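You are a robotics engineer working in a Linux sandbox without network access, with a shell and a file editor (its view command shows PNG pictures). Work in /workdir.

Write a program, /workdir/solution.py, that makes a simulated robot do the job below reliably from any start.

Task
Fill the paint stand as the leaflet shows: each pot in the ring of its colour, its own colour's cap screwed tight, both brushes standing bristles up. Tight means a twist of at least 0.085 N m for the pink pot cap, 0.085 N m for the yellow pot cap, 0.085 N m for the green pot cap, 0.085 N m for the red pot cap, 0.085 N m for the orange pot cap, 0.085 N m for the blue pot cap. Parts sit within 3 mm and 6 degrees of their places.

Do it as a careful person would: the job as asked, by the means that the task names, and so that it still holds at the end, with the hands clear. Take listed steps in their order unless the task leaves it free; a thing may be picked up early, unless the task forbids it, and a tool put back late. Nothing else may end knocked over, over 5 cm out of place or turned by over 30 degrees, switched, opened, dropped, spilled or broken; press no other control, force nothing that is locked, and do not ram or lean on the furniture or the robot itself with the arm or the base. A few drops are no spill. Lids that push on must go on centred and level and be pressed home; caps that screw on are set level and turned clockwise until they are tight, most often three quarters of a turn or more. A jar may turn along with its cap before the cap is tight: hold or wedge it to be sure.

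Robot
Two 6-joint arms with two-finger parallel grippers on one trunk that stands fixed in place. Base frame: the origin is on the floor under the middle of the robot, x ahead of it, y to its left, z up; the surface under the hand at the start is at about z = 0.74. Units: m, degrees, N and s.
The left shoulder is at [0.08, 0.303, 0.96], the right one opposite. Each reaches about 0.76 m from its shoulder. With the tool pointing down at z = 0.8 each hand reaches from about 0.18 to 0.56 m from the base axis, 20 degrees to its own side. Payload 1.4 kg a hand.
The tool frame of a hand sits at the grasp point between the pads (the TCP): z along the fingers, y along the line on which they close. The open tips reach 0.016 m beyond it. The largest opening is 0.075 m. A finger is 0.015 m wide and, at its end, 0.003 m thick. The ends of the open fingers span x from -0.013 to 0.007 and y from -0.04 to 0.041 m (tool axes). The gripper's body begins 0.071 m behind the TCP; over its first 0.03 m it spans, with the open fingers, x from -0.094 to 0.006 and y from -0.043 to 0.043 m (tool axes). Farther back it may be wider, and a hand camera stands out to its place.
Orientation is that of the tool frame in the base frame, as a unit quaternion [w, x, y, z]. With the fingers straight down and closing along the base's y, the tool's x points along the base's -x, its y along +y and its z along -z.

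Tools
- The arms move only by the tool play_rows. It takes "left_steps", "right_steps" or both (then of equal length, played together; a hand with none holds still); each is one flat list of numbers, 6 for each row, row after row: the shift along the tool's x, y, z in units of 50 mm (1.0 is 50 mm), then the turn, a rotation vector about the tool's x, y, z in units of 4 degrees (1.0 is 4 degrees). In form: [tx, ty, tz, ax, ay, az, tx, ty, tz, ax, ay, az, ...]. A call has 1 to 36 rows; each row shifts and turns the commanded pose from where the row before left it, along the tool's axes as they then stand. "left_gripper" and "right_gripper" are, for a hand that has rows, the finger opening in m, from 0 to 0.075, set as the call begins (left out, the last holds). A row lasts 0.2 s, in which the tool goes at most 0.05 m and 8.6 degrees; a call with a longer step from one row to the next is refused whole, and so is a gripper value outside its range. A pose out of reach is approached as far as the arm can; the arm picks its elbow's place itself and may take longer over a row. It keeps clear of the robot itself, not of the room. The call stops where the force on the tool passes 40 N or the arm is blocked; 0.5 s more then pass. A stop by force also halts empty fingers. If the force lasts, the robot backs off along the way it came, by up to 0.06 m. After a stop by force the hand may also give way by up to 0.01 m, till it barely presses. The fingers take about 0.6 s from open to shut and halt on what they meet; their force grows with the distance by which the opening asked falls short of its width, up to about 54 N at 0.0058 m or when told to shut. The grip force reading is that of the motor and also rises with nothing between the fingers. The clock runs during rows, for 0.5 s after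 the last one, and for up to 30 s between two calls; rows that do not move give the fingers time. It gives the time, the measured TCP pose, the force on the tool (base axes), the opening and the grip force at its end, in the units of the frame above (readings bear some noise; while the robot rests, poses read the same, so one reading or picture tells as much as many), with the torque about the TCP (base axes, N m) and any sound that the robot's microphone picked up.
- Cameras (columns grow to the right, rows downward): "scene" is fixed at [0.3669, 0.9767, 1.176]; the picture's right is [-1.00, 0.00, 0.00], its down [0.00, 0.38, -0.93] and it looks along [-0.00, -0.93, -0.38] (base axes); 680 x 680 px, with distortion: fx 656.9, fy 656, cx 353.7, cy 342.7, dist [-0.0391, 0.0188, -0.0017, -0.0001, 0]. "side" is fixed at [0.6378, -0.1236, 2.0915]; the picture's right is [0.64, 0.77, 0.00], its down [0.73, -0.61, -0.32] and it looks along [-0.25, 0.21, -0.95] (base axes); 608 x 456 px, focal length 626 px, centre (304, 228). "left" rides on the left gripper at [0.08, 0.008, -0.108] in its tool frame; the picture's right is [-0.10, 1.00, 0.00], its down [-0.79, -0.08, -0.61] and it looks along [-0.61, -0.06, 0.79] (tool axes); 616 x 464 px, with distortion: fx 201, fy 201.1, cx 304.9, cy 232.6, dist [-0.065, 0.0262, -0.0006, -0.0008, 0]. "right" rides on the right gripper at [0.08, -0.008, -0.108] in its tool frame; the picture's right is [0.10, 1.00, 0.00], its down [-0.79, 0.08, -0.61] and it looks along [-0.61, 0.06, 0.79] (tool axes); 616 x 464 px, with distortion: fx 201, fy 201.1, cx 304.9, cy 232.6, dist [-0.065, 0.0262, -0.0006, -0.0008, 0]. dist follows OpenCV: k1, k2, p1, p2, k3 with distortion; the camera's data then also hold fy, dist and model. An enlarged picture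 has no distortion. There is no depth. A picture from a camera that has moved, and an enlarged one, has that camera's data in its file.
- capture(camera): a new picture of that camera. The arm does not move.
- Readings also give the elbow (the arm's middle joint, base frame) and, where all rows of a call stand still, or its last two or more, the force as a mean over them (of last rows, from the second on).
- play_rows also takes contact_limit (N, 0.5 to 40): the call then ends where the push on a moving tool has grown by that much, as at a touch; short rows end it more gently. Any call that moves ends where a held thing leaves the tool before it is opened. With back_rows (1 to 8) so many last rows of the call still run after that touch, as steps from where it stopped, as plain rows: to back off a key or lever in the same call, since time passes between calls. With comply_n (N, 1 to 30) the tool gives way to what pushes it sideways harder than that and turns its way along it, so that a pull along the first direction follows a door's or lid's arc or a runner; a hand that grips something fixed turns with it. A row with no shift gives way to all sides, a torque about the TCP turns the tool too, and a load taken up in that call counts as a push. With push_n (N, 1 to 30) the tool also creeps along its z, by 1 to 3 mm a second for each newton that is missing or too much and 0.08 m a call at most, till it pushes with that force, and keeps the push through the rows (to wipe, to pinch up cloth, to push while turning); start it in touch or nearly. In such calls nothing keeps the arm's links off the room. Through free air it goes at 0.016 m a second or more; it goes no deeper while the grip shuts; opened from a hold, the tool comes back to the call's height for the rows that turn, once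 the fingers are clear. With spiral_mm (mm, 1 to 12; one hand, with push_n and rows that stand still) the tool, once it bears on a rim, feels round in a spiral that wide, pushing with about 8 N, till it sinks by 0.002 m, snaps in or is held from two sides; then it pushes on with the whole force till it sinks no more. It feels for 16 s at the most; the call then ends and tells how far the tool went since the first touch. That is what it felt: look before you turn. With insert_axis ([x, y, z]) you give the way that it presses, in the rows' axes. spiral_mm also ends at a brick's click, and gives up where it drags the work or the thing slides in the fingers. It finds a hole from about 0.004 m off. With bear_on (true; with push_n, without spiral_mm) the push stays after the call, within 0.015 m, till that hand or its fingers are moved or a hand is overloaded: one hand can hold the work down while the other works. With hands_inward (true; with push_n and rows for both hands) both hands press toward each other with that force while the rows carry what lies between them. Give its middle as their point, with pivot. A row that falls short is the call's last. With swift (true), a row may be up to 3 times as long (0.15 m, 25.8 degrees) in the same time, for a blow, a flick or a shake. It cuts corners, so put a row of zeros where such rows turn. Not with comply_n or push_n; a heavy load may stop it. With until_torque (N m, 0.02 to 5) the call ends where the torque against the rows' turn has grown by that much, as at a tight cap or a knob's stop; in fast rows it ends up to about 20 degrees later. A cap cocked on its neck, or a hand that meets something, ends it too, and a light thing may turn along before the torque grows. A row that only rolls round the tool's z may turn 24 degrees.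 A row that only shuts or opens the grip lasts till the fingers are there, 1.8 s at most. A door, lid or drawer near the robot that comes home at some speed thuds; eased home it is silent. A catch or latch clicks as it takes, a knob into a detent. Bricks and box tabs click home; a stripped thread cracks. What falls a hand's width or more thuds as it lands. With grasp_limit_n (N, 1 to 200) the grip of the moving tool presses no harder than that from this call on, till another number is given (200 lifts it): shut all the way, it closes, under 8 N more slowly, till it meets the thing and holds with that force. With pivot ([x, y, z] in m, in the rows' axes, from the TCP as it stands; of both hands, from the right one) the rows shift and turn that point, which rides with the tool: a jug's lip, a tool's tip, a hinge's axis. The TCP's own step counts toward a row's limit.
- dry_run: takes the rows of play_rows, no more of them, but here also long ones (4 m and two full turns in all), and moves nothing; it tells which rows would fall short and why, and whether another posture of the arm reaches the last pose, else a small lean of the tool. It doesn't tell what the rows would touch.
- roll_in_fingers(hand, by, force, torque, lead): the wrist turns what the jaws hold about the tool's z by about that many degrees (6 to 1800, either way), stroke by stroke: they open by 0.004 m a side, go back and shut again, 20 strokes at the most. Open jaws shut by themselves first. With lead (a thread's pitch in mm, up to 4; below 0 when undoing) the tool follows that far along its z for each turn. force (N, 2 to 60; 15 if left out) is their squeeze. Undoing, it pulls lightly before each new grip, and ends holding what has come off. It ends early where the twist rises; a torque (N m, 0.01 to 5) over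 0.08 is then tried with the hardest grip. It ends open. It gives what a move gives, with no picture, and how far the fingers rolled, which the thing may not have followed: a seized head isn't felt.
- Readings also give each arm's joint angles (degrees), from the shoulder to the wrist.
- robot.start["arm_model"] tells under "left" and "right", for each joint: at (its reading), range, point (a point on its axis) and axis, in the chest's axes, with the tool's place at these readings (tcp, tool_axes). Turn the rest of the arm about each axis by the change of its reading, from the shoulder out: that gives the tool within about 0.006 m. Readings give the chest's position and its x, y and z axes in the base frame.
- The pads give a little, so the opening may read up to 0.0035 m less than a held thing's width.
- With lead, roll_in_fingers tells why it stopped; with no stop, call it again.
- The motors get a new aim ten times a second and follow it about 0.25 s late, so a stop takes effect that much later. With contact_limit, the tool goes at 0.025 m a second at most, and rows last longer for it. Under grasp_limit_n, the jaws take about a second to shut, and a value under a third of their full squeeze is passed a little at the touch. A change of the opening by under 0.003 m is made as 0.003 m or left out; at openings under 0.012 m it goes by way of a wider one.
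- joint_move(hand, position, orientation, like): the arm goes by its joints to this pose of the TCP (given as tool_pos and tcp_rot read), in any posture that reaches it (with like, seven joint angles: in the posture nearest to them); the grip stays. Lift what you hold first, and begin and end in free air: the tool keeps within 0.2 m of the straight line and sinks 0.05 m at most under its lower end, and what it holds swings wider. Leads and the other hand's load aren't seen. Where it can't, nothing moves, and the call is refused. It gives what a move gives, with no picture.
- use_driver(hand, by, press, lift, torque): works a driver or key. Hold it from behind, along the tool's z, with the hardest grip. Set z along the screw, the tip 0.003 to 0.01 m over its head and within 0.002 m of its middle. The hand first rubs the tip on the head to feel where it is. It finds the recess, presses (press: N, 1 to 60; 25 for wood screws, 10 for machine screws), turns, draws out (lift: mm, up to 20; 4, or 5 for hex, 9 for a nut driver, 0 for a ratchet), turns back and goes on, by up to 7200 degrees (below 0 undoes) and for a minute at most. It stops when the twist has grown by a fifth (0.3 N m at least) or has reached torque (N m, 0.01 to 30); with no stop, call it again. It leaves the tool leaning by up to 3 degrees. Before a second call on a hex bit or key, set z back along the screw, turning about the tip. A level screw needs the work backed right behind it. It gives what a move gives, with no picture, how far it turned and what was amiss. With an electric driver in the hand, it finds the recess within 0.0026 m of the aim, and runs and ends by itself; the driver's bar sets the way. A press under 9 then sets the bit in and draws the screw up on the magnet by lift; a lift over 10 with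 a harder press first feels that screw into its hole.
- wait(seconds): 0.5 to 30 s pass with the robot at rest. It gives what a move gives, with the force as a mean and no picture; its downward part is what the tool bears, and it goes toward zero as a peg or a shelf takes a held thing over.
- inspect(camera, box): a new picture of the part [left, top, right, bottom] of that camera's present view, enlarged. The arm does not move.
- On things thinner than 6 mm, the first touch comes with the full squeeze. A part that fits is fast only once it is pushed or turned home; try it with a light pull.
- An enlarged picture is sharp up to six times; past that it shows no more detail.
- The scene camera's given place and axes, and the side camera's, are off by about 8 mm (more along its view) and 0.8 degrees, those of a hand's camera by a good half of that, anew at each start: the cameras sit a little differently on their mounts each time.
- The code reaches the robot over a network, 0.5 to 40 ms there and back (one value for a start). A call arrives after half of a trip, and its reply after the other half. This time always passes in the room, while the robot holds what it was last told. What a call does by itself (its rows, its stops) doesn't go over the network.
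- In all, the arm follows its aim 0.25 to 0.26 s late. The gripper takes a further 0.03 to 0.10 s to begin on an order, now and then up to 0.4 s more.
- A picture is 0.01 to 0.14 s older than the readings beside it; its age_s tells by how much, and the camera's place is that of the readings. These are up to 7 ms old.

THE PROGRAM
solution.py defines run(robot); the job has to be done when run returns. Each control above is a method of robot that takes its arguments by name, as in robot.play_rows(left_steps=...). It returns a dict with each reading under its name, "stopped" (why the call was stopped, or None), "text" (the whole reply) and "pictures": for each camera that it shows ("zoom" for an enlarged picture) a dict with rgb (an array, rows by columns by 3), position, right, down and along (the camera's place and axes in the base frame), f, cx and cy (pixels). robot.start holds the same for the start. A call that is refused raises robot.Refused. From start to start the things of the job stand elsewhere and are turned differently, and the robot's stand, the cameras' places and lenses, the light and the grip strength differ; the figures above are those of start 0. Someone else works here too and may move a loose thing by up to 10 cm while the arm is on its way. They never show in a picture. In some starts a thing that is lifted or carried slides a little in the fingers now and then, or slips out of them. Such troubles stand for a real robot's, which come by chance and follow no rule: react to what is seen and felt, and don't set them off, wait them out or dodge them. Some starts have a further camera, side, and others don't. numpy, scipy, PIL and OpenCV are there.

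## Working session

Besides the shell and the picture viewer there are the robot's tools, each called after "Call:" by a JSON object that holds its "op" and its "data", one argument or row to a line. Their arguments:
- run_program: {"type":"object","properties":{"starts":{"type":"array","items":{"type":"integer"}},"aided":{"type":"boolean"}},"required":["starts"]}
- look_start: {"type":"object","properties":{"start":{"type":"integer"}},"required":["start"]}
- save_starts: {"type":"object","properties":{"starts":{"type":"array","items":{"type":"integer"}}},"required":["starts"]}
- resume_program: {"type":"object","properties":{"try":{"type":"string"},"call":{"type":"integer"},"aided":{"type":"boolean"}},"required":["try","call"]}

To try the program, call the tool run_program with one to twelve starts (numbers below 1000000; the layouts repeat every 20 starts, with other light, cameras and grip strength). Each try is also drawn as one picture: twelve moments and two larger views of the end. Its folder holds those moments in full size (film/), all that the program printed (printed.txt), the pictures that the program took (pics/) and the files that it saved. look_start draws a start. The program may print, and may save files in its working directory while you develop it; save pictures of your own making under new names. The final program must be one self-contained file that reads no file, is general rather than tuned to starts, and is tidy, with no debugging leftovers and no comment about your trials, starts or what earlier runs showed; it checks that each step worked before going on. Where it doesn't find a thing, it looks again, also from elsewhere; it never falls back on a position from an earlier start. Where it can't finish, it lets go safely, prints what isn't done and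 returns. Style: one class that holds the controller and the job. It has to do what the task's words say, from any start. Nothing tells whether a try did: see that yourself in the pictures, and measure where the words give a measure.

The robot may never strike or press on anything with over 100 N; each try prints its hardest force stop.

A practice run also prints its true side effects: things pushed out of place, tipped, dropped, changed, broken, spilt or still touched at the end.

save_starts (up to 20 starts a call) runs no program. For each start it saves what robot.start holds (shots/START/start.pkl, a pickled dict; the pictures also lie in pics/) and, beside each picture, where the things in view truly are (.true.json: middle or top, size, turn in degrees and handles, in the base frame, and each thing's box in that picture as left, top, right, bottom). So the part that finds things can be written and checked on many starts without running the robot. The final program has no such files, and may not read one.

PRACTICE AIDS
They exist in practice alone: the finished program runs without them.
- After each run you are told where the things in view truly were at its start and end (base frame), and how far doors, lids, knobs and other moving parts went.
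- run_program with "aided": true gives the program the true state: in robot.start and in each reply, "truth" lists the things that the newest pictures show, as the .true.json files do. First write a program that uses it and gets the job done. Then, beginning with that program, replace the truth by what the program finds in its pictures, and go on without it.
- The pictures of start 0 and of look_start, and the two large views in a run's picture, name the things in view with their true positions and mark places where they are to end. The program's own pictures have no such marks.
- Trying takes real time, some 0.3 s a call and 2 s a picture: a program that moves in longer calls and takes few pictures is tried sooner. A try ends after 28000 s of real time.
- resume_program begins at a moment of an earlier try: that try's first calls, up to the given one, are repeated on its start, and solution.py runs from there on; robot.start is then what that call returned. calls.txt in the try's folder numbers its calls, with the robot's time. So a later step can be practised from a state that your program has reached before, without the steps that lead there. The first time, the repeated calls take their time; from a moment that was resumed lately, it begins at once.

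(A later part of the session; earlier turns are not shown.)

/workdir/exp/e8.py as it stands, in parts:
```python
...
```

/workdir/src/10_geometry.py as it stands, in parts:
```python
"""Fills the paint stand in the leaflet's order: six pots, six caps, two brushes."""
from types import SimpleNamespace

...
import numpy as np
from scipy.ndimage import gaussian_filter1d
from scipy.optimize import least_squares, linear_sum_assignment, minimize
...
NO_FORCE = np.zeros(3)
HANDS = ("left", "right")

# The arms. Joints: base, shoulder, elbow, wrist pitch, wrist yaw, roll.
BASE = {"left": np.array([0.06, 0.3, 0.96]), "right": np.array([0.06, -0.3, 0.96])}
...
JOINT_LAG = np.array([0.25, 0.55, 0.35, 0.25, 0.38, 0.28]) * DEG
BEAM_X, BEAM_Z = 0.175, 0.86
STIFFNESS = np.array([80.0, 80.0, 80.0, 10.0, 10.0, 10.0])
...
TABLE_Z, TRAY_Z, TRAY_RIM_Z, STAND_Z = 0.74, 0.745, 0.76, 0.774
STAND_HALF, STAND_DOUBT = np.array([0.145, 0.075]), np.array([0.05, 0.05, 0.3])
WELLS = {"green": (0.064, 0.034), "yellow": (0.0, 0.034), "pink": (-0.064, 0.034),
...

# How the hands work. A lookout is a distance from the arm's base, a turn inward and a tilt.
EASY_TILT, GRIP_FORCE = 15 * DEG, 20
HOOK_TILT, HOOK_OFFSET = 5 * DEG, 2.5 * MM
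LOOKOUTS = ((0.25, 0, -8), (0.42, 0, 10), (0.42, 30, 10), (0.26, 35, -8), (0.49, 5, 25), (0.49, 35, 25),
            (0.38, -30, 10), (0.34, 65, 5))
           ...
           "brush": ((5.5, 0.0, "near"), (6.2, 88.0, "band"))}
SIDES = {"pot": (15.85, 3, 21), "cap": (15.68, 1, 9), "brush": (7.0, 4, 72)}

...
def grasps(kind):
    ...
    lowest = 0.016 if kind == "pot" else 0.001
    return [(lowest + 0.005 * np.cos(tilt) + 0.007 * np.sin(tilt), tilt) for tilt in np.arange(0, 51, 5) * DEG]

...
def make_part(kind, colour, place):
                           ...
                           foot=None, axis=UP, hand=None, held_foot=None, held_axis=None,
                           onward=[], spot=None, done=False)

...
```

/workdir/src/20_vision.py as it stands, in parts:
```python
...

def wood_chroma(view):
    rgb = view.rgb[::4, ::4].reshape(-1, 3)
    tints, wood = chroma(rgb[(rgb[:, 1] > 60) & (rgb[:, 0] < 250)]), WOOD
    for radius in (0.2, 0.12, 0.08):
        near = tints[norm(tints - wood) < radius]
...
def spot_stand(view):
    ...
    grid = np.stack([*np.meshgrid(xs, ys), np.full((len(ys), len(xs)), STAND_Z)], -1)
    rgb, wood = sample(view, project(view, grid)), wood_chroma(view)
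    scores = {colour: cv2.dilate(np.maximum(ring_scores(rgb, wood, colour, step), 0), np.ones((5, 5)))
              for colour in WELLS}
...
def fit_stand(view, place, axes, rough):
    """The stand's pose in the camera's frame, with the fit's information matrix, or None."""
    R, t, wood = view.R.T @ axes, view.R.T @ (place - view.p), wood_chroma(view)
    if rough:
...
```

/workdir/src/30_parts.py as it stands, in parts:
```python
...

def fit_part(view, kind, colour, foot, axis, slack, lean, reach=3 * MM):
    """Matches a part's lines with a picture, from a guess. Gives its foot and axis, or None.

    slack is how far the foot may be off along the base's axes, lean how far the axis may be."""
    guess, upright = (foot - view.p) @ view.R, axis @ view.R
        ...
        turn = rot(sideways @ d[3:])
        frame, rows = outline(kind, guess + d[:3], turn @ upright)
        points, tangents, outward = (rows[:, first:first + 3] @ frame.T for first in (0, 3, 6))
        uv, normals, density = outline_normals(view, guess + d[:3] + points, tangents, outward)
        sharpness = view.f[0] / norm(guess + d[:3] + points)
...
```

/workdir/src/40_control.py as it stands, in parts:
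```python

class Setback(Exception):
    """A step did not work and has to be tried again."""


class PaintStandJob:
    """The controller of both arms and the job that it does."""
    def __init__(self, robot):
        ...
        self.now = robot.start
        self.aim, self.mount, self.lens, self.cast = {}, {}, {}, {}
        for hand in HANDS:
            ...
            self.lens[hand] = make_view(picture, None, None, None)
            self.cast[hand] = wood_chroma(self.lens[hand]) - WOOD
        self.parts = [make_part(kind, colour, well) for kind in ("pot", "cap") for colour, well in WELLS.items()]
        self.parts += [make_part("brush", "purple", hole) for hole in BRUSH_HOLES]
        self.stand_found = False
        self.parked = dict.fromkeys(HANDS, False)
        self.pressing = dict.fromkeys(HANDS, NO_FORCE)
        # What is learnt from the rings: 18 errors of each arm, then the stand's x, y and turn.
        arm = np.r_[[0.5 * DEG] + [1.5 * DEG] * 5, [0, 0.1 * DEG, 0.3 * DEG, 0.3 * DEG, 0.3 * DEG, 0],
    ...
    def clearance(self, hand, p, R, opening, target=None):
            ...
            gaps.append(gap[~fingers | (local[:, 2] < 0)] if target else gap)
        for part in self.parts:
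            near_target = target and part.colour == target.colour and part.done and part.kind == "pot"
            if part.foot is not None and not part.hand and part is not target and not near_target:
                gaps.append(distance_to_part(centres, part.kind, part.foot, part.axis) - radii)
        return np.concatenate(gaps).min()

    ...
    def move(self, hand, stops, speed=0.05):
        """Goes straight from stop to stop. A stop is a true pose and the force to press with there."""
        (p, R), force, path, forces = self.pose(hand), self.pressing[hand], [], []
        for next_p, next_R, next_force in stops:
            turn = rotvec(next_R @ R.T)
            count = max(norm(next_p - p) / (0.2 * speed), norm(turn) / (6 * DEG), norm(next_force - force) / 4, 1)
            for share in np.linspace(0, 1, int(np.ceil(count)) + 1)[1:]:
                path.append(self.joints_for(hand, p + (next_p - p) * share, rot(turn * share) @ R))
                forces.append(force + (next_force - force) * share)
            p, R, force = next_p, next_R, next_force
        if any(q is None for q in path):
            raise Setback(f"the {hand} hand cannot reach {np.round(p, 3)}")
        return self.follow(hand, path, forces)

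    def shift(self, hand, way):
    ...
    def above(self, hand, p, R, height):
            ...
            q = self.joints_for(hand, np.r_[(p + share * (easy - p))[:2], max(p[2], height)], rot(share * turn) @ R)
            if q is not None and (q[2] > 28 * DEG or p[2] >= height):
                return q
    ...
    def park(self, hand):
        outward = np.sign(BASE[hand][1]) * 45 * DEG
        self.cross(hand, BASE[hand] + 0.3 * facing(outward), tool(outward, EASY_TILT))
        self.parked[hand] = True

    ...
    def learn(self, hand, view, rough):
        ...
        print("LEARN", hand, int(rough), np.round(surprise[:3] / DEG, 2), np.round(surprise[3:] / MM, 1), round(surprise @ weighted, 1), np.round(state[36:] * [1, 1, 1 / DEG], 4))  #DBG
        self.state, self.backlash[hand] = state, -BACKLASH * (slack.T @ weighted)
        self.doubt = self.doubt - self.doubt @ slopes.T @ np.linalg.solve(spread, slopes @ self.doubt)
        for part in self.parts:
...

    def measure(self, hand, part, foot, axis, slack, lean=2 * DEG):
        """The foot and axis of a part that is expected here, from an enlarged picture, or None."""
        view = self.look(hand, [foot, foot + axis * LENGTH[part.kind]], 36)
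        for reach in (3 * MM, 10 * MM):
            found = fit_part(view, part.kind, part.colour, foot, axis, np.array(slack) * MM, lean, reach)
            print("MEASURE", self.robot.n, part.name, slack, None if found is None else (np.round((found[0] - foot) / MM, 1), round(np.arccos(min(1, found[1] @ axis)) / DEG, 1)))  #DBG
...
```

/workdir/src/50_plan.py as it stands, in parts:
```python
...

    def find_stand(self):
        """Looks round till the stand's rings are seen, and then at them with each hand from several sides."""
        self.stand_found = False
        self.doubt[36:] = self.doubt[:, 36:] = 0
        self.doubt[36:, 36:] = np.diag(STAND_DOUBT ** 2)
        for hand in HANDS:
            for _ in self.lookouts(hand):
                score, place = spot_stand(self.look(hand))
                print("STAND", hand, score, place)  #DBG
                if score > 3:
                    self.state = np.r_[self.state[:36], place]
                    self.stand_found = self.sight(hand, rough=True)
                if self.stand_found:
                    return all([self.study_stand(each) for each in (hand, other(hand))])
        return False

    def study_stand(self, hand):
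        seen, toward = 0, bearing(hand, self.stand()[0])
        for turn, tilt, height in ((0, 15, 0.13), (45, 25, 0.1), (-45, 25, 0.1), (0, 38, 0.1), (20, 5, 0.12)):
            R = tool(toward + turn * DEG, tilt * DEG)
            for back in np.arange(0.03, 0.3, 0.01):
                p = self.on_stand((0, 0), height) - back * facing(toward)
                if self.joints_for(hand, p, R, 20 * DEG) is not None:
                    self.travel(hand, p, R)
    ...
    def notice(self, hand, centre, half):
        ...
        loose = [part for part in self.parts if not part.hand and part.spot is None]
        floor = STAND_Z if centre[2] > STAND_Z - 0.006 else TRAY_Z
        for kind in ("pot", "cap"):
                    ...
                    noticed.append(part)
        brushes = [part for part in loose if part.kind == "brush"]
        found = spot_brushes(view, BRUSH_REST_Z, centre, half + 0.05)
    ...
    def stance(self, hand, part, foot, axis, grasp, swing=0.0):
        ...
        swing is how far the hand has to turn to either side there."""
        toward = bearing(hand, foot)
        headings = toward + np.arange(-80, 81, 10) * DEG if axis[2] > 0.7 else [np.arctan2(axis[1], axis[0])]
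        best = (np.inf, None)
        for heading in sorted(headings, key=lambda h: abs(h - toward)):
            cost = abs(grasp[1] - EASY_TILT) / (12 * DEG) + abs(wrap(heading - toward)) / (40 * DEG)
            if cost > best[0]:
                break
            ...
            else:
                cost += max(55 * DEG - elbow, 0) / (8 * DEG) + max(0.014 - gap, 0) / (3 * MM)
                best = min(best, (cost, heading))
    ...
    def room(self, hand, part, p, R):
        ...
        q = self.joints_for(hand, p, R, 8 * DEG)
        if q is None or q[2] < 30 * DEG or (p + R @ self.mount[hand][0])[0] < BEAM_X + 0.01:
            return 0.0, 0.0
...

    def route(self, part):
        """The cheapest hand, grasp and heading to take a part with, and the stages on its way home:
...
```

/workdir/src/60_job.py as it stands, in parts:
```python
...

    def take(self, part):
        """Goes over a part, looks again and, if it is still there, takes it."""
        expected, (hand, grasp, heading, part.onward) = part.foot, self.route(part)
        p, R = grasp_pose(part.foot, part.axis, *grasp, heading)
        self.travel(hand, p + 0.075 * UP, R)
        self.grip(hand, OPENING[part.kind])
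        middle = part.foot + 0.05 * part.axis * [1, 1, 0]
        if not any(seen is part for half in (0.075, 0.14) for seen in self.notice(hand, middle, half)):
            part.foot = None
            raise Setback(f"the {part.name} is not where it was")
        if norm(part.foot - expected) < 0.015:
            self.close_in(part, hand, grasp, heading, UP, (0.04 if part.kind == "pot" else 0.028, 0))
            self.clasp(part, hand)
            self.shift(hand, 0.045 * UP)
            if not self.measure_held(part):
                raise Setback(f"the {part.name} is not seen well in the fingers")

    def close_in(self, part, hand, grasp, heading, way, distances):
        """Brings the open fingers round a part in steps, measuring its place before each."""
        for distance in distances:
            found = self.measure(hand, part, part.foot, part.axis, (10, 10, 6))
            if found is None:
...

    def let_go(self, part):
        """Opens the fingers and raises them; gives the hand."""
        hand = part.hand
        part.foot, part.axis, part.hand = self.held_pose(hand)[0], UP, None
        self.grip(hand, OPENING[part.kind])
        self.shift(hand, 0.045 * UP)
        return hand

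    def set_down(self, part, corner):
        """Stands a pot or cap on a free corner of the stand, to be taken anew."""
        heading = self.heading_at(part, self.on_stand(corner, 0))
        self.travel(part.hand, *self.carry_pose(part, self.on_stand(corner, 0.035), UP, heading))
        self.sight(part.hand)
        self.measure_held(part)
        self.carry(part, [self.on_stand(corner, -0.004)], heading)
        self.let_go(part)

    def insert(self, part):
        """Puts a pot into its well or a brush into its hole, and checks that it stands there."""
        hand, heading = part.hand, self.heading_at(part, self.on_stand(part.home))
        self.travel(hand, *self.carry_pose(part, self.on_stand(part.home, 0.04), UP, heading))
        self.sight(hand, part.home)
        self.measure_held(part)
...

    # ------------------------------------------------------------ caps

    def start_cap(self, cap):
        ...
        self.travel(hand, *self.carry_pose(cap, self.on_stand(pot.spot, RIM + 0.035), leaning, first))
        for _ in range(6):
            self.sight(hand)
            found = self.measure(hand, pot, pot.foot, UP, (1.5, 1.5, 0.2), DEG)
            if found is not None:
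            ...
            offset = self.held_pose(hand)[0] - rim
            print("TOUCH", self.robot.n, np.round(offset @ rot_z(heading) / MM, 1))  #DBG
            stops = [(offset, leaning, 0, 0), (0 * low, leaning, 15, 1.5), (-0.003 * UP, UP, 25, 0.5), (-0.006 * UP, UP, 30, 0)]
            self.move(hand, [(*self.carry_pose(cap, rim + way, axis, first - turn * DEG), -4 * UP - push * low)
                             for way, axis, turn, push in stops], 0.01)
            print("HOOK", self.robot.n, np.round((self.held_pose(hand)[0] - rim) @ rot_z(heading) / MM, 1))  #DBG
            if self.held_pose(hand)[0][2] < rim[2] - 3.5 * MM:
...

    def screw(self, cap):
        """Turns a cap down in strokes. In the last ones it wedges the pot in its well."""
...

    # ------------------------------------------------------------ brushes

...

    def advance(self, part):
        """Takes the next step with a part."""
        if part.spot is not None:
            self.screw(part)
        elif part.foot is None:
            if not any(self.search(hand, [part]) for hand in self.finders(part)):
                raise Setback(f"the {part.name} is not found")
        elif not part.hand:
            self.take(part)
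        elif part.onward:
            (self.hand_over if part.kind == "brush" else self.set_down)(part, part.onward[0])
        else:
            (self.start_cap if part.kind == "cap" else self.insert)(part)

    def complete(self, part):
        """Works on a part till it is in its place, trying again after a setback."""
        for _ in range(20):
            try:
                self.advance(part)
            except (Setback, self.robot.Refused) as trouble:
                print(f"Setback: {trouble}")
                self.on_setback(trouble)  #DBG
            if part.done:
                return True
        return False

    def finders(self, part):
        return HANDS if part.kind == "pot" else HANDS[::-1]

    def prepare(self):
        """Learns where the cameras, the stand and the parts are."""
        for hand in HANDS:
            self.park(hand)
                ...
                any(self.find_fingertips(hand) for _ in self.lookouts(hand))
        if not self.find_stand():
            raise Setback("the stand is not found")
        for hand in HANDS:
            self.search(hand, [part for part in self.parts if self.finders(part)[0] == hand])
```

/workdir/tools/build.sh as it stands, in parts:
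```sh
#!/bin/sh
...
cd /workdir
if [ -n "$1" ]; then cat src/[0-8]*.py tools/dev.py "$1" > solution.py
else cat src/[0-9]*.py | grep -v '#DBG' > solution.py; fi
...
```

```bash
cd /workdir
python3 - <<'E'
import re
def sub(path, old, new, count=1):
    s = open(path).read(); assert old in s, (path, old); open(path, 'w').write(s.replace(old, new, count))
g, v, p, c, pl, j = ['src/' + n for n in ('10_geometry.py', '20_vision.py', '30_parts.py', '40_control.py', '50_plan.py', '60_job.py')]
# geometry
sub(g, 'HANDS = ("left", "right")\n', 'HANDS = ("left", "right")\nSetback = RuntimeError  # raised where a step did not work and has to be tried again\n')
sub(g, 'BEAM_X, BEAM_Z', 'LEAST_ELBOW = 38 * DEG\nBEAM_X, BEAM_Z')
sub(g, '''# How the hands work. A lookout is a distance from the arm's base, a turn inward and a tilt.
EASY_TILT, GRIP_FORCE = 15 * DEG, 20
HOOK_TILT, HOOK_OFFSET = 5 * DEG, 2.5 * MM
''', '''# How the hands work. An approach is the turn and tilt that a hand prefers; each setback brings on the next.
# A lookout is a distance from the arm's base, a turn inward and a tilt.
GRIP_FORCE, PRESS_FORCE, WEDGE_FORCE, TIGHT = 20, 26, 10, 0.085
HOOK_TILT, HOOK_OFFSET = 5 * DEG, 2.5 * MM
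APPROACHES = np.array([[0, 15], [30, 25], [-30, 8], [-30, 25], [30, 8], [55, 15], [-55, 15]]) * DEG
''')
sub(g, 'onward=[], spot=None, done=False)', 'origin=None, onward=[], spot=None, misses=0, tight=kind != "cap", done=False)')
# vision
sub(v, '''def wood_chroma(view):
    rgb = view.rgb[::4, ::4].reshape(-1, 3)
    tints, wood = chroma(rgb[(rgb[:, 1] > 60) & (rgb[:, 0] < 250)]), WOOD
    for radius in (0.2, 0.12, 0.08):''', '''def wood_chroma(rgb, cast):
    """The tint of the wood among these colours."""
    rgb = rgb.reshape(-1, 3)[::7]
    tints, wood = chroma(rgb[rgb[:, 1] > 60]), WOOD + cast
    for radius in (0.13, 0.1, 0.07):''')
sub(v, '''    rgb, wood = sample(view, project(view, grid)), wood_chroma(view)
    scores = {colour: cv2.dilate(np.maximum(ring_scores(rgb, wood, colour, step), 0), np.ones((5, 5)))''', '''    rgb = sample(view, project(view, grid))
    wood = wood_chroma(rgb, view.cast)
    scores = {colour: cv2.dilate(np.maximum(ring_scores(rgb, wood, colour, step), 0), np.ones((7, 7)))''')
sub(v, 'view.R.T @ (place - view.p), wood_chroma(view)', 'view.R.T @ (place - view.p), wood_chroma(view.rgb, view.cast)')
# parts
sub(p, '''def fit_part(view, kind, colour, foot, axis, slack, lean, reach=3 * MM):''', '''def fit_part(view, kind, colour, foot, axis, slack, lean, hidden=0.0, reach=3 * MM):''')
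sub(p, '''    slack is how far the foot may be off along the base's axes, lean how far the axis may be."""''', '''    slack is how far the foot may be off along the base's axes, lean how far the axis may be,
    and hidden how deep the part stands in a hole."""''')
sub(p, '''        frame, rows = outline(kind, guess + d[:3], turn @ upright)
''', '''        frame, rows = outline(kind, guess + d[:3], turn @ upright)
        rows = rows[rows[:, 2] >= hidden]
''')
# control
sub(c, '''class Setback(Exception):
    """A step did not work and has to be tried again."""


''', '')
sub(c, 'self.aim, self.mount, self.lens, self.cast = {}, {}, {}, {}', 'self.aim, self.mount, self.lens = {}, {}, {}')
sub(c, '            self.cast[hand] = wood_chroma(self.lens[hand]) - WOOD\n', '')
sub(c, '''        self.stand_found = False
        self.parked''', '''        self.stand_found = False
        self.approach = APPROACHES[0]
        self.cast = dict.fromkeys(HANDS, np.zeros(2))
        self.parked''')
sub(c, '''        (p, R), force, path, forces = self.pose(hand), self.pressing[hand], [], []
        for next_p, next_R, next_force in stops:
            turn = rotvec(next_R @ R.T)
            count = max(norm(next_p - p) / (0.2 * speed), norm(turn) / (6 * DEG), norm(next_force - force) / 4, 1)
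            for share in np.linspace(0, 1, int(np.ceil(count)) + 1)[1:]:
                path.append(self.joints_for(hand, p + (next_p - p) * share, rot(turn * share) @ R))
                forces.append(force + (next_force - force) * share)
            p, R, force = next_p, next_R, next_force
        if any(q is None for q in path):
            raise Setback(f"the {hand} hand cannot reach {np.round(p, 3)}")
        return self.follow(hand, path, forces)
''', '''        (p, R), force, path, forces = self.pose(hand), self.pressing[hand], [self.joints(hand)], []
        for next_p, next_R, next_force in stops:
            turn = rotvec(next_R @ R.T)
            count = max(norm(next_p - p) / (0.2 * speed), norm(turn) / (6 * DEG), norm(next_force - force) / 4, 1)
            for share in np.linspace(0, 1, int(np.ceil(count)) + 1)[1:]:
                q = self.joints_for(hand, p + (next_p - p) * share, rot(turn * share) @ R)
                if q is None:
                    raise Setback(f"the {hand} hand cannot reach {np.round(next_p, 3)}")
                rows = int(np.abs(q - path[-1])[:3].max() / (4 * DEG)) + 1
                path += list(np.linspace(path[-1], q, rows + 1)[1:])
                forces += [force + (next_force - force) * share] * rows
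            p, R, force = next_p, next_R, next_force
        return self.follow(hand, path[1:], forces)
''')
sub(c, '(q[2] > 28 * DEG or p[2] >= height)', '(q[2] > LEAST_ELBOW or p[2] >= height)')
sub(c, '''        outward = np.sign(BASE[hand][1]) * 45 * DEG
        self.cross(hand, BASE[hand] + 0.3 * facing(outward), tool(outward, EASY_TILT))
''', '''        """Takes a hand out to its own side, with its load upright."""
        outward, load = np.sign(BASE[hand][1]) * 45 * DEG, self.load(hand)
        tilt = np.clip(self.held_grasp(load)[1] if load else 15 * DEG, 0, 60 * DEG)
        self.cross(hand, BASE[hand] + (0.27 + 0.2 * np.sin(tilt)) * facing(outward), tool(outward, tilt))
''')
sub(c, '''        self.state, self.backlash[hand] = state, -BACKLASH * (slack.T @ weighted)
''', '''        if surprise @ weighted > 150:
            return False
        self.state, self.backlash[hand] = state, -BACKLASH * (slack.T @ weighted)
''')
sub(c, '''        for part in self.parts:
            if part.spot is not None:
                part.foot = self.on_stand(part.spot)
        return True
''', '''        self.doubt[36:, 36:] += np.diag(STAND_CREEP ** 2)
        self.cast[hand] = 0.7 * view.cast + 0.3 * (wood_chroma(view.rgb[view.rgb.max(-1) < 245], view.cast) - WOOD)
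        for part in self.parts:
            if part.spot is not None:
                part.foot = self.on_stand(part.spot)
        return True
''')
sub(g, 'STAND_HALF, STAND_DOUBT = np.array([0.145, 0.075]), np.array([0.05, 0.05, 0.3])', 'STAND_HALF = np.array([0.145, 0.075])\nSTAND_DOUBT, STAND_CREEP = np.array([0.05, 0.05, 0.3]), np.array([0.1 * MM, 0.1 * MM, 0.03 * DEG])')
sub(c, '''    def measure(self, hand, part, foot, axis, slack, lean=2 * DEG):''', '''    def check_stand(self, hand, spot=(0, 0)):
        if not self.sight(hand, spot):
            self.stand_found = False
            raise Setback("the stand is not seen where it was")

    def measure(self, hand, part, foot, axis, slack, lean=2 * DEG):''')
sub(c, '''        for reach in (3 * MM, 10 * MM):
            found = fit_part(view, part.kind, part.colour, foot, axis, np.array(slack) * MM, lean, reach)''', '''        hidden = 0.0 if part.spot is None else -part.spot[2]
        for reach in (3 * MM, 10 * MM):
            found = fit_part(view, part.kind, part.colour, foot, axis, np.array(slack) * MM, lean, hidden, reach)''')
sub('tools/dev.py', "np.array(L['slack']) * MM, L['lean'])", "np.array(L['slack']) * MM, L['lean'], 0. if L['part'].spot is None else -L['part'].spot[2])")
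E
grep -h LEARN runs/036_start{1,11}/log.txt | grep " 0 \[" | sed 's/.*\] \([0-9.]*\) \[.*/\1/' | sort -n | tail -8 | tr '\n' ' '
```

```text
13.5 15.6 16.4 19.7 19.8 20.4 26.2 30.9 
```

```bash
cd /workdir && python3 - <<'E'
def sub(path, old, new, count=1):
    s = open(path).read(); assert old in s, (path, old); open(path, 'w').write(s.replace(old, new, count))
def between(path, start, end, new):
    s = open(path).read(); a = s.index(start); b = s.index(end, a) if end else len(s); open(path, 'w').write(s[:a] + new + s[b:])
pl, j = 'src/50_plan.py', 'src/60_job.py'
between(pl, '    def find_stand(self):', '    def study_stand', '''    def find_stand(self):
        """Looks round till the stand's rings are seen, and then at them with each free hand from several sides."""
        free = [hand for hand in HANDS if not self.load(hand)]
        state, doubt = self.state, block_diag(self.doubt[:36, :36], np.diag(STAND_DOUBT ** 2))
        for hand in HANDS:
            if not self.parked[hand]:
                self.park(hand)
        for hand in free:
            for _ in self.lookouts(hand):
                score, place = spot_stand(self.look(hand))
                print("STAND", hand, score, place)  #DBG
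                if score > 1.2:
                    self.state, self.doubt = np.r_[state[:36], place], doubt
                    self.stand_found = self.sight(hand, rough=True)
                    if self.stand_found and all(map(self.study_stand, sorted(free, key=lambda each: each != hand))):
                        return
                    self.state, self.stand_found = state, False
        raise Setback("the stand is not found")

''')
sub(pl, 'if self.joints_for(hand, p, R, 20 * DEG) is not None:', 'if self.joints_for(hand, p, R, 24 * DEG) is not None:')
between(pl, '        floor = STAND_Z if centre[2]', '        brushes = [part for part in loose', '''        over_stand = (np.abs(self.in_stand_frame(centre)[:2]) < STAND_HALF + half).all()
        for kind, floor in product(("pot", "cap"), (TRAY_Z, STAND_Z)[:1 + over_stand]):
            parts = [part for part in loose if part.kind == kind]
            found = spot_upright(view, kind, [part.colour for part in parts], floor, centre, half)
            for part in parts:
                score, foot = found[part.colour]
                on_top = (np.abs(self.in_stand_frame(foot)[:2]) < STAND_HALF).all()
                if score > 0.6 and on_top == (floor == STAND_Z) and fit_part(view, kind, part.colour, foot, UP, ROUGHLY * MM, 2 * DEG):
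                    part.foot, part.axis = foot, UP
                    noticed.append(part)
''')
sub('src/10_geometry.py', 'from types import', 'from itertools import product\nfrom types import')
sub('src/10_geometry.py', 'from scipy.ndimage', 'from scipy.linalg import block_diag\nfrom scipy.ndimage')
sub('src/10_geometry.py', 'SIDES = {', 'ROUGHLY = np.array([10, 10, 6])\nSIDES = {')
sub(pl, '''        toward = bearing(hand, foot)
        headings = toward + np.arange(-80, 81, 10) * DEG if axis[2] > 0.7 else [np.arctan2(axis[1], axis[0])]
        best = (np.inf, None)
        for heading in sorted(headings, key=lambda h: abs(h - toward)):
            cost = abs(grasp[1] - EASY_TILT) / (12 * DEG) + abs(wrap(heading - toward)) / (40 * DEG)
''', '''        toward = bearing(hand, foot)
        headings = toward + np.arange(-80, 81, 10) * DEG if axis[2] > 0.7 else [np.arctan2(axis[1], axis[0])]
        best, (liked, tilt) = (np.inf, None), self.approach + [toward, 0]
        for heading in sorted(headings, key=lambda h: abs(h - liked)):
            cost = abs(grasp[1] - tilt) / (12 * DEG) + abs(wrap(heading - liked)) / (40 * DEG)
''')
sub(pl, 'q[2] < 30 * DEG or', 'q[2] < LEAST_ELBOW or')
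sub(pl, 'max(55 * DEG - elbow, 0)', 'max(58 * DEG - elbow, 0)')

between(j, '    def take(self, part):', '    def close_in', '''    def take(self, part):
        """Goes over a part, looks again and, if it is still there, takes it."""
        expected, (hand, grasp, heading, part.onward) = part.foot, self.route(part)
        p, R = grasp_pose(part.foot, part.axis, *grasp, heading)
        self.travel(hand, p + 0.075 * UP, R)
        self.grip(hand, OPENING[part.kind])
        middle = part.foot + 0.05 * part.axis * [1, 1, 0]
        if not any(seen is part for half in (0.075, 0.14) for seen in self.notice(hand, middle, half)):
            if self.measure(hand, part, part.foot, part.axis, ROUGHLY) is None:
                part.foot = None
                raise Setback(f"the {part.name} is not where it was")
        if norm(part.foot - expected) < 0.015:
            self.close_in(part, hand, grasp, heading, UP, (0.04 if part.kind == "pot" else 0.028, 0))
            part.origin = part.origin or (part.foot, part.axis)
            self.clasp(part, hand)
            self.shift(hand, 0.045 * UP)
            if not self.measure_held(part):
                raise Setback(f"the {part.name} is not seen well in the fingers")

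''')
sub(j, 'part.foot, part.axis, (10, 10, 6))', 'part.foot, part.axis, ROUGHLY)')
between(j, '    def let_go(self, part):', '    def insert', '''    def let_go(self, part):
        """Opens the fingers and raises them; gives the hand."""
        hand = part.hand
        (part.foot, part.axis), part.hand = self.held_pose(hand), None
        if part.axis[2] > 0.9:
            part.axis = UP
        self.grip(hand, OPENING[part.kind])
        self.shift(hand, 0.045 * UP)
        return hand

    def set_down(self, part, corner):
        """Stands a pot or cap on a free corner of the stand, to be taken anew."""
        heading = self.heading_at(part, self.on_stand(corner, 0))
        self.travel(part.hand, *self.carry_pose(part, self.on_stand(corner, 0.035), UP, heading))
        self.check_stand(part.hand)
        self.measure_held(part)
        self.carry(part, [self.on_stand(corner, -0.004)], heading)
        self.let_go(part)

''')
sub(j, '''self.on_stand(part.home, 0.04), UP, heading))
        self.sight(hand, part.home)''', '''self.on_stand(part.home, 0.04), UP, heading))
        self.check_stand(hand, part.home)''')
between(j, '''        self.let_go(part)
        self.confirm(part, hand)''', '    # ------------------------------------------------------------ caps', '''        part.spot = part.home
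        self.confirm(part, self.let_go(part))

    def examine(self, part, hand):
        """Looks at a part that was put in its place, and gives how far it stands above its seat."""
        self.check_stand(hand, part.home)
        found = self.measure(hand, part, self.on_stand(part.spot), UP, (1.2, 1.2, 5))
        if found is None:
            part.misses += 1
            if part.misses % 3 == 0:
                part.spot = part.foot = None
            raise Setback(f"the {part.name} is not seen in its place")
        offset = self.in_stand_frame(found[0]) - part.home
        print("EXAMINE", self.robot.n, part.name, np.round(offset / MM, 1), round(np.arccos(found[1][2]) / DEG, 1))  #DBG
        if norm(offset[:2]) > 4 * MM or offset[2] > 6.5 * MM or found[1][2] < np.cos(6 * DEG):
            part.spot, part.foot = None, found[0]
            raise Setback(f"the {part.name} does not stand in its place")
        part.spot = np.r_[part.home[:2] + offset[:2], part.spot[2]]
        return offset[2]

    def confirm(self, part, hand=None):
        """Checks that a part is home, with a hand that is over it or else from a new side."""
        if hand is None:
            hand, grasp, heading = self.best_stance(part, grasps(part.kind))
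            self.travel(hand, *grasp_pose(self.on_stand(part.home) + 0.045 * UP, UP, *grasp, heading))
        if self.examine(part, hand) > 2 * MM and part.kind == "cap":
            part.tight = False
            raise Setback(f"the {part.name} is not screwed down")
        part.done = True

''')
sub(j, '''        for _ in range(6):
            self.sight(hand)
            found = self.measure(hand, pot''', '''        for _ in range(6):
            self.check_stand(hand)
            found = self.measure(hand, pot''')
sub(j, '''            print("HOOK", self.robot.n,''', '''            print("READ", np.round((self.held_pose(hand)[0] - rim) @ rot_z(heading) / MM, 1))  #DBG
            self.sight(hand)
            print("HOOK", self.robot.n,''')
sub(j, '''            print("TOUCH", self.robot.n, np.round(offset @ rot_z(heading) / MM, 1))  #DBG''', '''            print("TOUCH", self.robot.n, np.round(offset @ rot_z(heading) / MM, 1), self.rel(cap, heading), round(self.held_grasp(cap)[1] / DEG))  #DBG''')
sub(j, '''@ rot_z(heading) / MM, 1))  #DBG
            if self.held_pose(hand)[0][2] < rim[2] - 3.5 * MM:''', '''@ rot_z(heading) / MM, 1), self.rel(cap, heading))  #DBG
            if self.held_pose(hand)[0][2] < rim[2] - 3.5 * MM:''')
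between(j, '    def screw(self, cap):', '    # ------------------------------------------------------------ brushes', '''    def stroke(self, hand, stops):
        """Grips a cap and turns it while it wedges the pot in its well. Gives the twist at the end."""
        if abs(self.grip(hand, 0) - 2 * RADIUS["cap"] + MM) > 2 * MM:
            self.grip(hand, OPENING["cap"])
            raise Setback("the fingers did not shut on the cap")
        force = -PRESS_FORCE * UP + WEDGE_FORCE * facing(bearing(hand, stops[0][0]))
        arrived = self.move(hand, [(p, R, force) for p, R in stops])
        twist = self.now[hand + "_torque"][2]
        print("STROKE", self.robot.n, self.now[hand + "_width"], self.now[hand + "_contact_force"], self.now[hand + "_torque"], end=" ")  #DBG
        if arrived:
            self.move(hand, [(*stops[-1], -UP)])
        self.grip(hand, OPENING["cap"])
        if not arrived:
            raise Setback("the hand was stopped while it turned the cap")
        return twist

    def screw(self, cap):
        """Turns a cap down in strokes, till two in a row end with the twist of a tight cap."""
        hand, grasp, heading = self.best_stance(cap, [(0.006, tilt) for _, tilt in grasps("cap")], 25 * DEG)
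        first, last = self.turn_range(hand, cap, grasp, heading)
        self.travel(hand, *grasp_pose(self.on_stand(cap.spot, 0.05), UP, *grasp, heading))
        self.grip(hand, OPENING["cap"])
        self.examine(cap, hand)
        print("ON", self.robot.n, hand, round(grasp[1] / DEG), round((first - last) / DEG), self.dbg(hand, cap))  #DBG

        def arc(start, end):
            turns = np.linspace(start, end, int(abs(end - start) / (6 * DEG)) + 2)
            return [grasp_pose(self.on_stand(cap.spot), UP, *grasp, turn) for turn in turns]

        self.move(hand, [(*stop, NO_FORCE) for stop in arc(heading, first)])
        self.sight(hand)
        twists = []
        while not cap.tight and len(twists) * (first - last) < 900 * DEG:
            self.move(hand, [(*stop, NO_FORCE) for stop in (arc(last, first) if twists else arc(first, first))])
            twists.append(self.stroke(hand, arc(first, last)))
            print(self.dbg(hand, cap))  #DBG
            cap.spot[2] = max(cap.spot[2] - (first - last) / (2 * np.pi) * 2.5 * MM, SEAT["cap"])
            cap.tight = len(twists) * (first - last) > 590 * DEG
        self.move(hand, [(*stop, NO_FORCE) for stop in arc(last, heading)])
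        self.shift(hand, 0.035 * UP)
        self.confirm(cap, hand)

''')
sub(pl, '''    def route(self, part):''', '''    def best_stance(self, part, choice, swing=0.0):
        """The best hand, grasp and heading to work on a part in its place."""
        ways = self.stances(part, self.on_stand(part.spot), UP, choice, swing)
        if not ways:
            raise Setback(f"no hand reaches the {part.name}")
        (hand, grasp), (_, heading) = min(ways.items(), key=lambda way: way[1])
        return hand, grasp, heading

    def route(self, part):''')
between(j, '    def advance(self, part):', '    def finders', '''    def advance(self, part):
        """Takes the next step with a part."""
        if not self.stand_found:
            self.find_stand()
        elif part.spot is not None:
            (self.confirm if part.tight else self.screw)(part)
        elif part.foot is None:
            if not any(self.search(hand, [part]) for hand in self.finders(part)):
                raise Setback(f"the {part.name} is not found")
        elif not part.hand:
            self.take(part)
        elif part.onward:
            (self.hand_over if part.kind == "brush" else self.set_down)(part, part.onward[0])
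        else:
            (self.start_cap if part.kind == "cap" else self.insert)(part)

    def complete(self, part):
        """Works on a part till it is in its place, with another approach after each setback."""
        setbacks = 0
        for _ in range(30):
            self.approach = APPROACHES[setbacks % len(APPROACHES)]
            try:
                self.advance(part)
            except (Setback, self.robot.Refused) as trouble:
                print(f"Setback: {trouble}")
                self.on_setback(trouble)  #DBG
                setbacks += 1
            if part.done or setbacks > 10:
                break
        return part.done

''')
sub(j, '''        if not self.find_stand():
            raise Setback("the stand is not found")
''', '''        self.find_stand()
''')
s = open('tools/dev.py').read()
s += '''def _rel(j, cap, heading):
    T = j.robot.truth
    if not T: return ''
    j.robot.capture(camera=cap.hand); c, p = T[cap.colour + ' pot cap'], T[cap.colour + ' paint pot']
    return 'true', np.round((np.array(c['centre']) - p['centre'] - [0, 0, .024]) @ rot_z(heading) / MM, 1), c['tilt']
PaintStandJob.rel = _rel
'''
open('tools/dev.py', 'w').write(s)
E
cat > tools/offplan.py <<'E'
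from data import *
from lay import layout
import builtins
real=print
def job(s):
    st=pickle.load(open(f'/workdir/shots/{s}/start.pkl','rb'))
    j=PaintStandJob(SimpleNamespace(start=st,n=0,truth={})); T=layout(s)
    return j,T
if __name__=='__main__':
  import sol
  for s in map(int,sys.argv[1:]):
    j,T=job(s); c=T['paint stand']; j.state[36:]=[*c['centre'][:2],c['yaw']*DEG]; j.stand_found=True
    j.robot.truth=T
    for h in (0,18): j.state[h+1:h+4]=np.array([1.5,0,1.5])*DEG*0
    for p in j.parts: p.foot,p.axis=true_part(j,p)
    out=[]; sol.print=lambda *a,**k: None
    for p in j.parts:
        try:
            hand,grasp,hd,on=j.route(p); t=f'{hand[0]}{round(grasp[1]/DEG)}'+'*'*len(on)
            p.spot=p.home.copy(); p.foot=j.on_stand(p.spot); p.axis=UP
            if p.kind=='cap':
                h,g,hd=j.best_stance(p,[(0.006,t) for _,t in grasps('cap')],25*DEG); a,b=j.turn_range(h,p,g,hd); t+=f'/{h[0]}{round(g[1]/DEG)}:{round((a-b)/DEG)}'
            p.done=True
        except RuntimeError as e: t='FAIL'
        out.append(t)
    real(s,np.round(c['centre'][:2],2),*out,flush=True)
E
tools/build.sh exp/e8.py; cat tools/lay.py | head -20; nproc
```

```text
import sys; sys.path.insert(0,'/workdir/tools')
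from sol import *
from kin import load, truth
def layout(s):
    T={}; b=[]
    for t in truth(s):
        if 'brush' in t['name']: b.append(t)
        else: T[t['name']]=t
    T['brushes']=b
    return T
if __name__=='__main__':
  for s in range(20):
    T=layout(s); st=T['paint stand']; c=np.array(st['centre']); R=rot_z(st['yaw']*DEG)
    d=lambda h,p: norm((np.array(p)-BASE[h])[:2])
    W={k:c+R@np.r_[v,0] for k,v in WELLS.items()}; H=[c+R@np.r_[v,0] for v in BRUSH_HOLES]
    f=lambda xs:' '.join('%2.0f'%(100*x) for x in xs)
    print(s,'yaw',int(st['yaw']),'| wL',f(d('left',w) for w in W.values()),'| wR',f(d('right',w) for w in W.values()),'| hL',f(d('left',w) for w in H),'hR',f(d('right',w) for w in H),
      '| pot',f([max(d('left',T[k+' paint pot']['centre']) for k in WELLS if k+' paint pot' in T)]),'cap',f([max(d('right',T[k+' pot cap']['centre']) for k in WELLS if k+' pot cap' in T)]),'br',f(d('right',b['centre']) for b in T['brushes']), [k for k in T if 'pot' not in k and k not in('paint stand','brushes','cap tray')], len(T))
2
```

```bash
cd /workdir && sed -i "s/    T\['brushes'\]=b/    T['brushes']=b\n    for k,x in enumerate(b): T['brush%d'%k]=x/" tools/lay.py && (timeout 560 python3 tools/offplan.py 0 1 2 3 4 5 6 7 8 9 > /tmp/a.txt 2>&1 & timeout 560 python3 tools/offplan.py 10 11 12 13 14 15 16 17 18 19 > /tmp/b.txt 2>&1; wait); cat /tmp/a.txt /tmp/b.txt
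```

```text
0 [0.39 0.14] l15 l15 l15 l15 l15 l15 l15/l15:100 r20/l15:100 l15/l15:100 l25/l15:100 l25/l15:100 l15/l15:100 r70 r70
1 [0.54 0.04] l20 l30 l40 l15 l20 l30 r20/l20:100 r35/l30:100 r15*/l40:80 r25/l15:100 r15*/l20:100 l40/l35:100 r95* r95*
2 [ 0.53 -0.04] l40 l25 l20 l25* l40 l30 r40/r40:80 r30/l30:100 r15/r15:100 r35/r35:80 r25/r25:100 r15/r15:100 r95* r95*
3 [0.38 0.04] l15 l15 l15 l15 l15 l15 r25/l15:100 r15/l15:100 r15/l15:100 r20/l15:100 r15/l15:100 r15/l15:100 r70 r70
4 [0.49 0.07] l15 l15 l20 l15 l15 l25 r25/l15:100 r25/l15:100 r20/l25:100 r40/l15:100 r40/l15:100 l30/l30:100 r80* r80*
5 [ 0.57 -0.09] l35 l20* l15* l30 r35 l25* r15/r15:100 r25/r25:100 r35/r35:100 r25/r25:100 r30/r30:90 r40/r40:70 r90* r105**
6 [0.47 0.1 ] l15 l15 l15 l20 l15 l15 l30/l15:100 r35/l15:100 l30/l15:100 l40/l25:100 r25/l15:100 r15/l15:100 r80* r75
7 [ 0.45 -0.02] l30 l15 l15 l30 l20 l15 r25/r25:100 r15/l15:100 r15/l15:100 r15/r15:100 r15/r15:100 r15/l15:100 r80* r80*
8 [0.36 0.08] l15 l15 l15 l15 l0 l15 l15/l15:85 r15/l15:100 r15/l15:100 r15/l15:100 r20/l15:100 l15/l15:100 r65 r65
9 [0.57 0.04] l45 l30 l25 l45 l30 l25 r15*/l45:70 r25*/l35:100 r20*/l20:100 r40/r45:80 r35/l35:100 r25/l20:100 r90* r95*
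10 [ 0.58 -0.09] l45 l40 l35 l45* r45 l45 r40/r40:60 r30/r30:100 r15/r15:100 r40/r40:70 r30/r30:100 r15/r15:100 r90* r95*
11 [0.48 0.02] l15 l20 l30 l15 l15 l30 r15/l15:100 r15/r15:100 r25/r25:100 r20/l15:100 r30/l15:100 r35/l30:100 r80* r85*
12 [0.39 0.07] l15 l15 l15 l15 l15 l15 l30/l15:100 r20/l15:100 r15/l15:100 r25/l15:100 r15/l15:100 r15/l15:100 r70 r70
13 [ 0.57 -0.02] l10* l40 l35 l40 l30 l20 r40/r40:90 r40/l45:80 r40/l35:100 r25/r25:100 r25/r30:100 r30/l25:100 r80* r80*
14 [ 0.48 -0.02] l15 l15 l25 l20 l25 l35 r20/l15:100 r15/r15:100 r15/r15:100 r30/l20:100 r25/r25:100 r20/r20:100 r70 r70
15 [0.49 0.08] l25 l15 l15 l15 l15 l15 l30/l25:100 r15*/l20:100 l30/l15:100 r20/l15:100 r25/l15:100 l20/l15:100 r80* r80*
16 [ 0.33 -0.01] l15 l15 l15 l15 l15 l15 r15/l15:95 r15/l15:100 r15/l15:100 r15/l15:80 r15/l15:100 r15/l15:100 r65 r65
17 [0.53 0.11] l30 l25 l25 l15 l15 l20 l30/l30:100 r20*/l25:100 l30/l20:100 r30/l15:100 l40/l15:100 l20/l15:100 r85* r80*
18 [ 0.51 -0.08] l15* l40 l35 l35 l25 l20 r15/r15:100 r20/r25:100 r30/r30:100 r15/r15:100 r15/r15:100 r20/r20:100 r80* r85*
19 [0.43 0.18] l15 l15 l15 l15 l15 l15 l20/l15:100 r25*/l15:100 l25/l15:100 l35/l15:100 l35/l15:100 l15/l15:100 r80* r80*
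```

```bash
cd /workdir && sed -i 's/np.arange(0, 51, 5) \* DEG\]/np.arange(0, 56, 5) * DEG]/' src/10_geometry.py && tools/build.sh exp/e8.py
```

```text
(no output)
```

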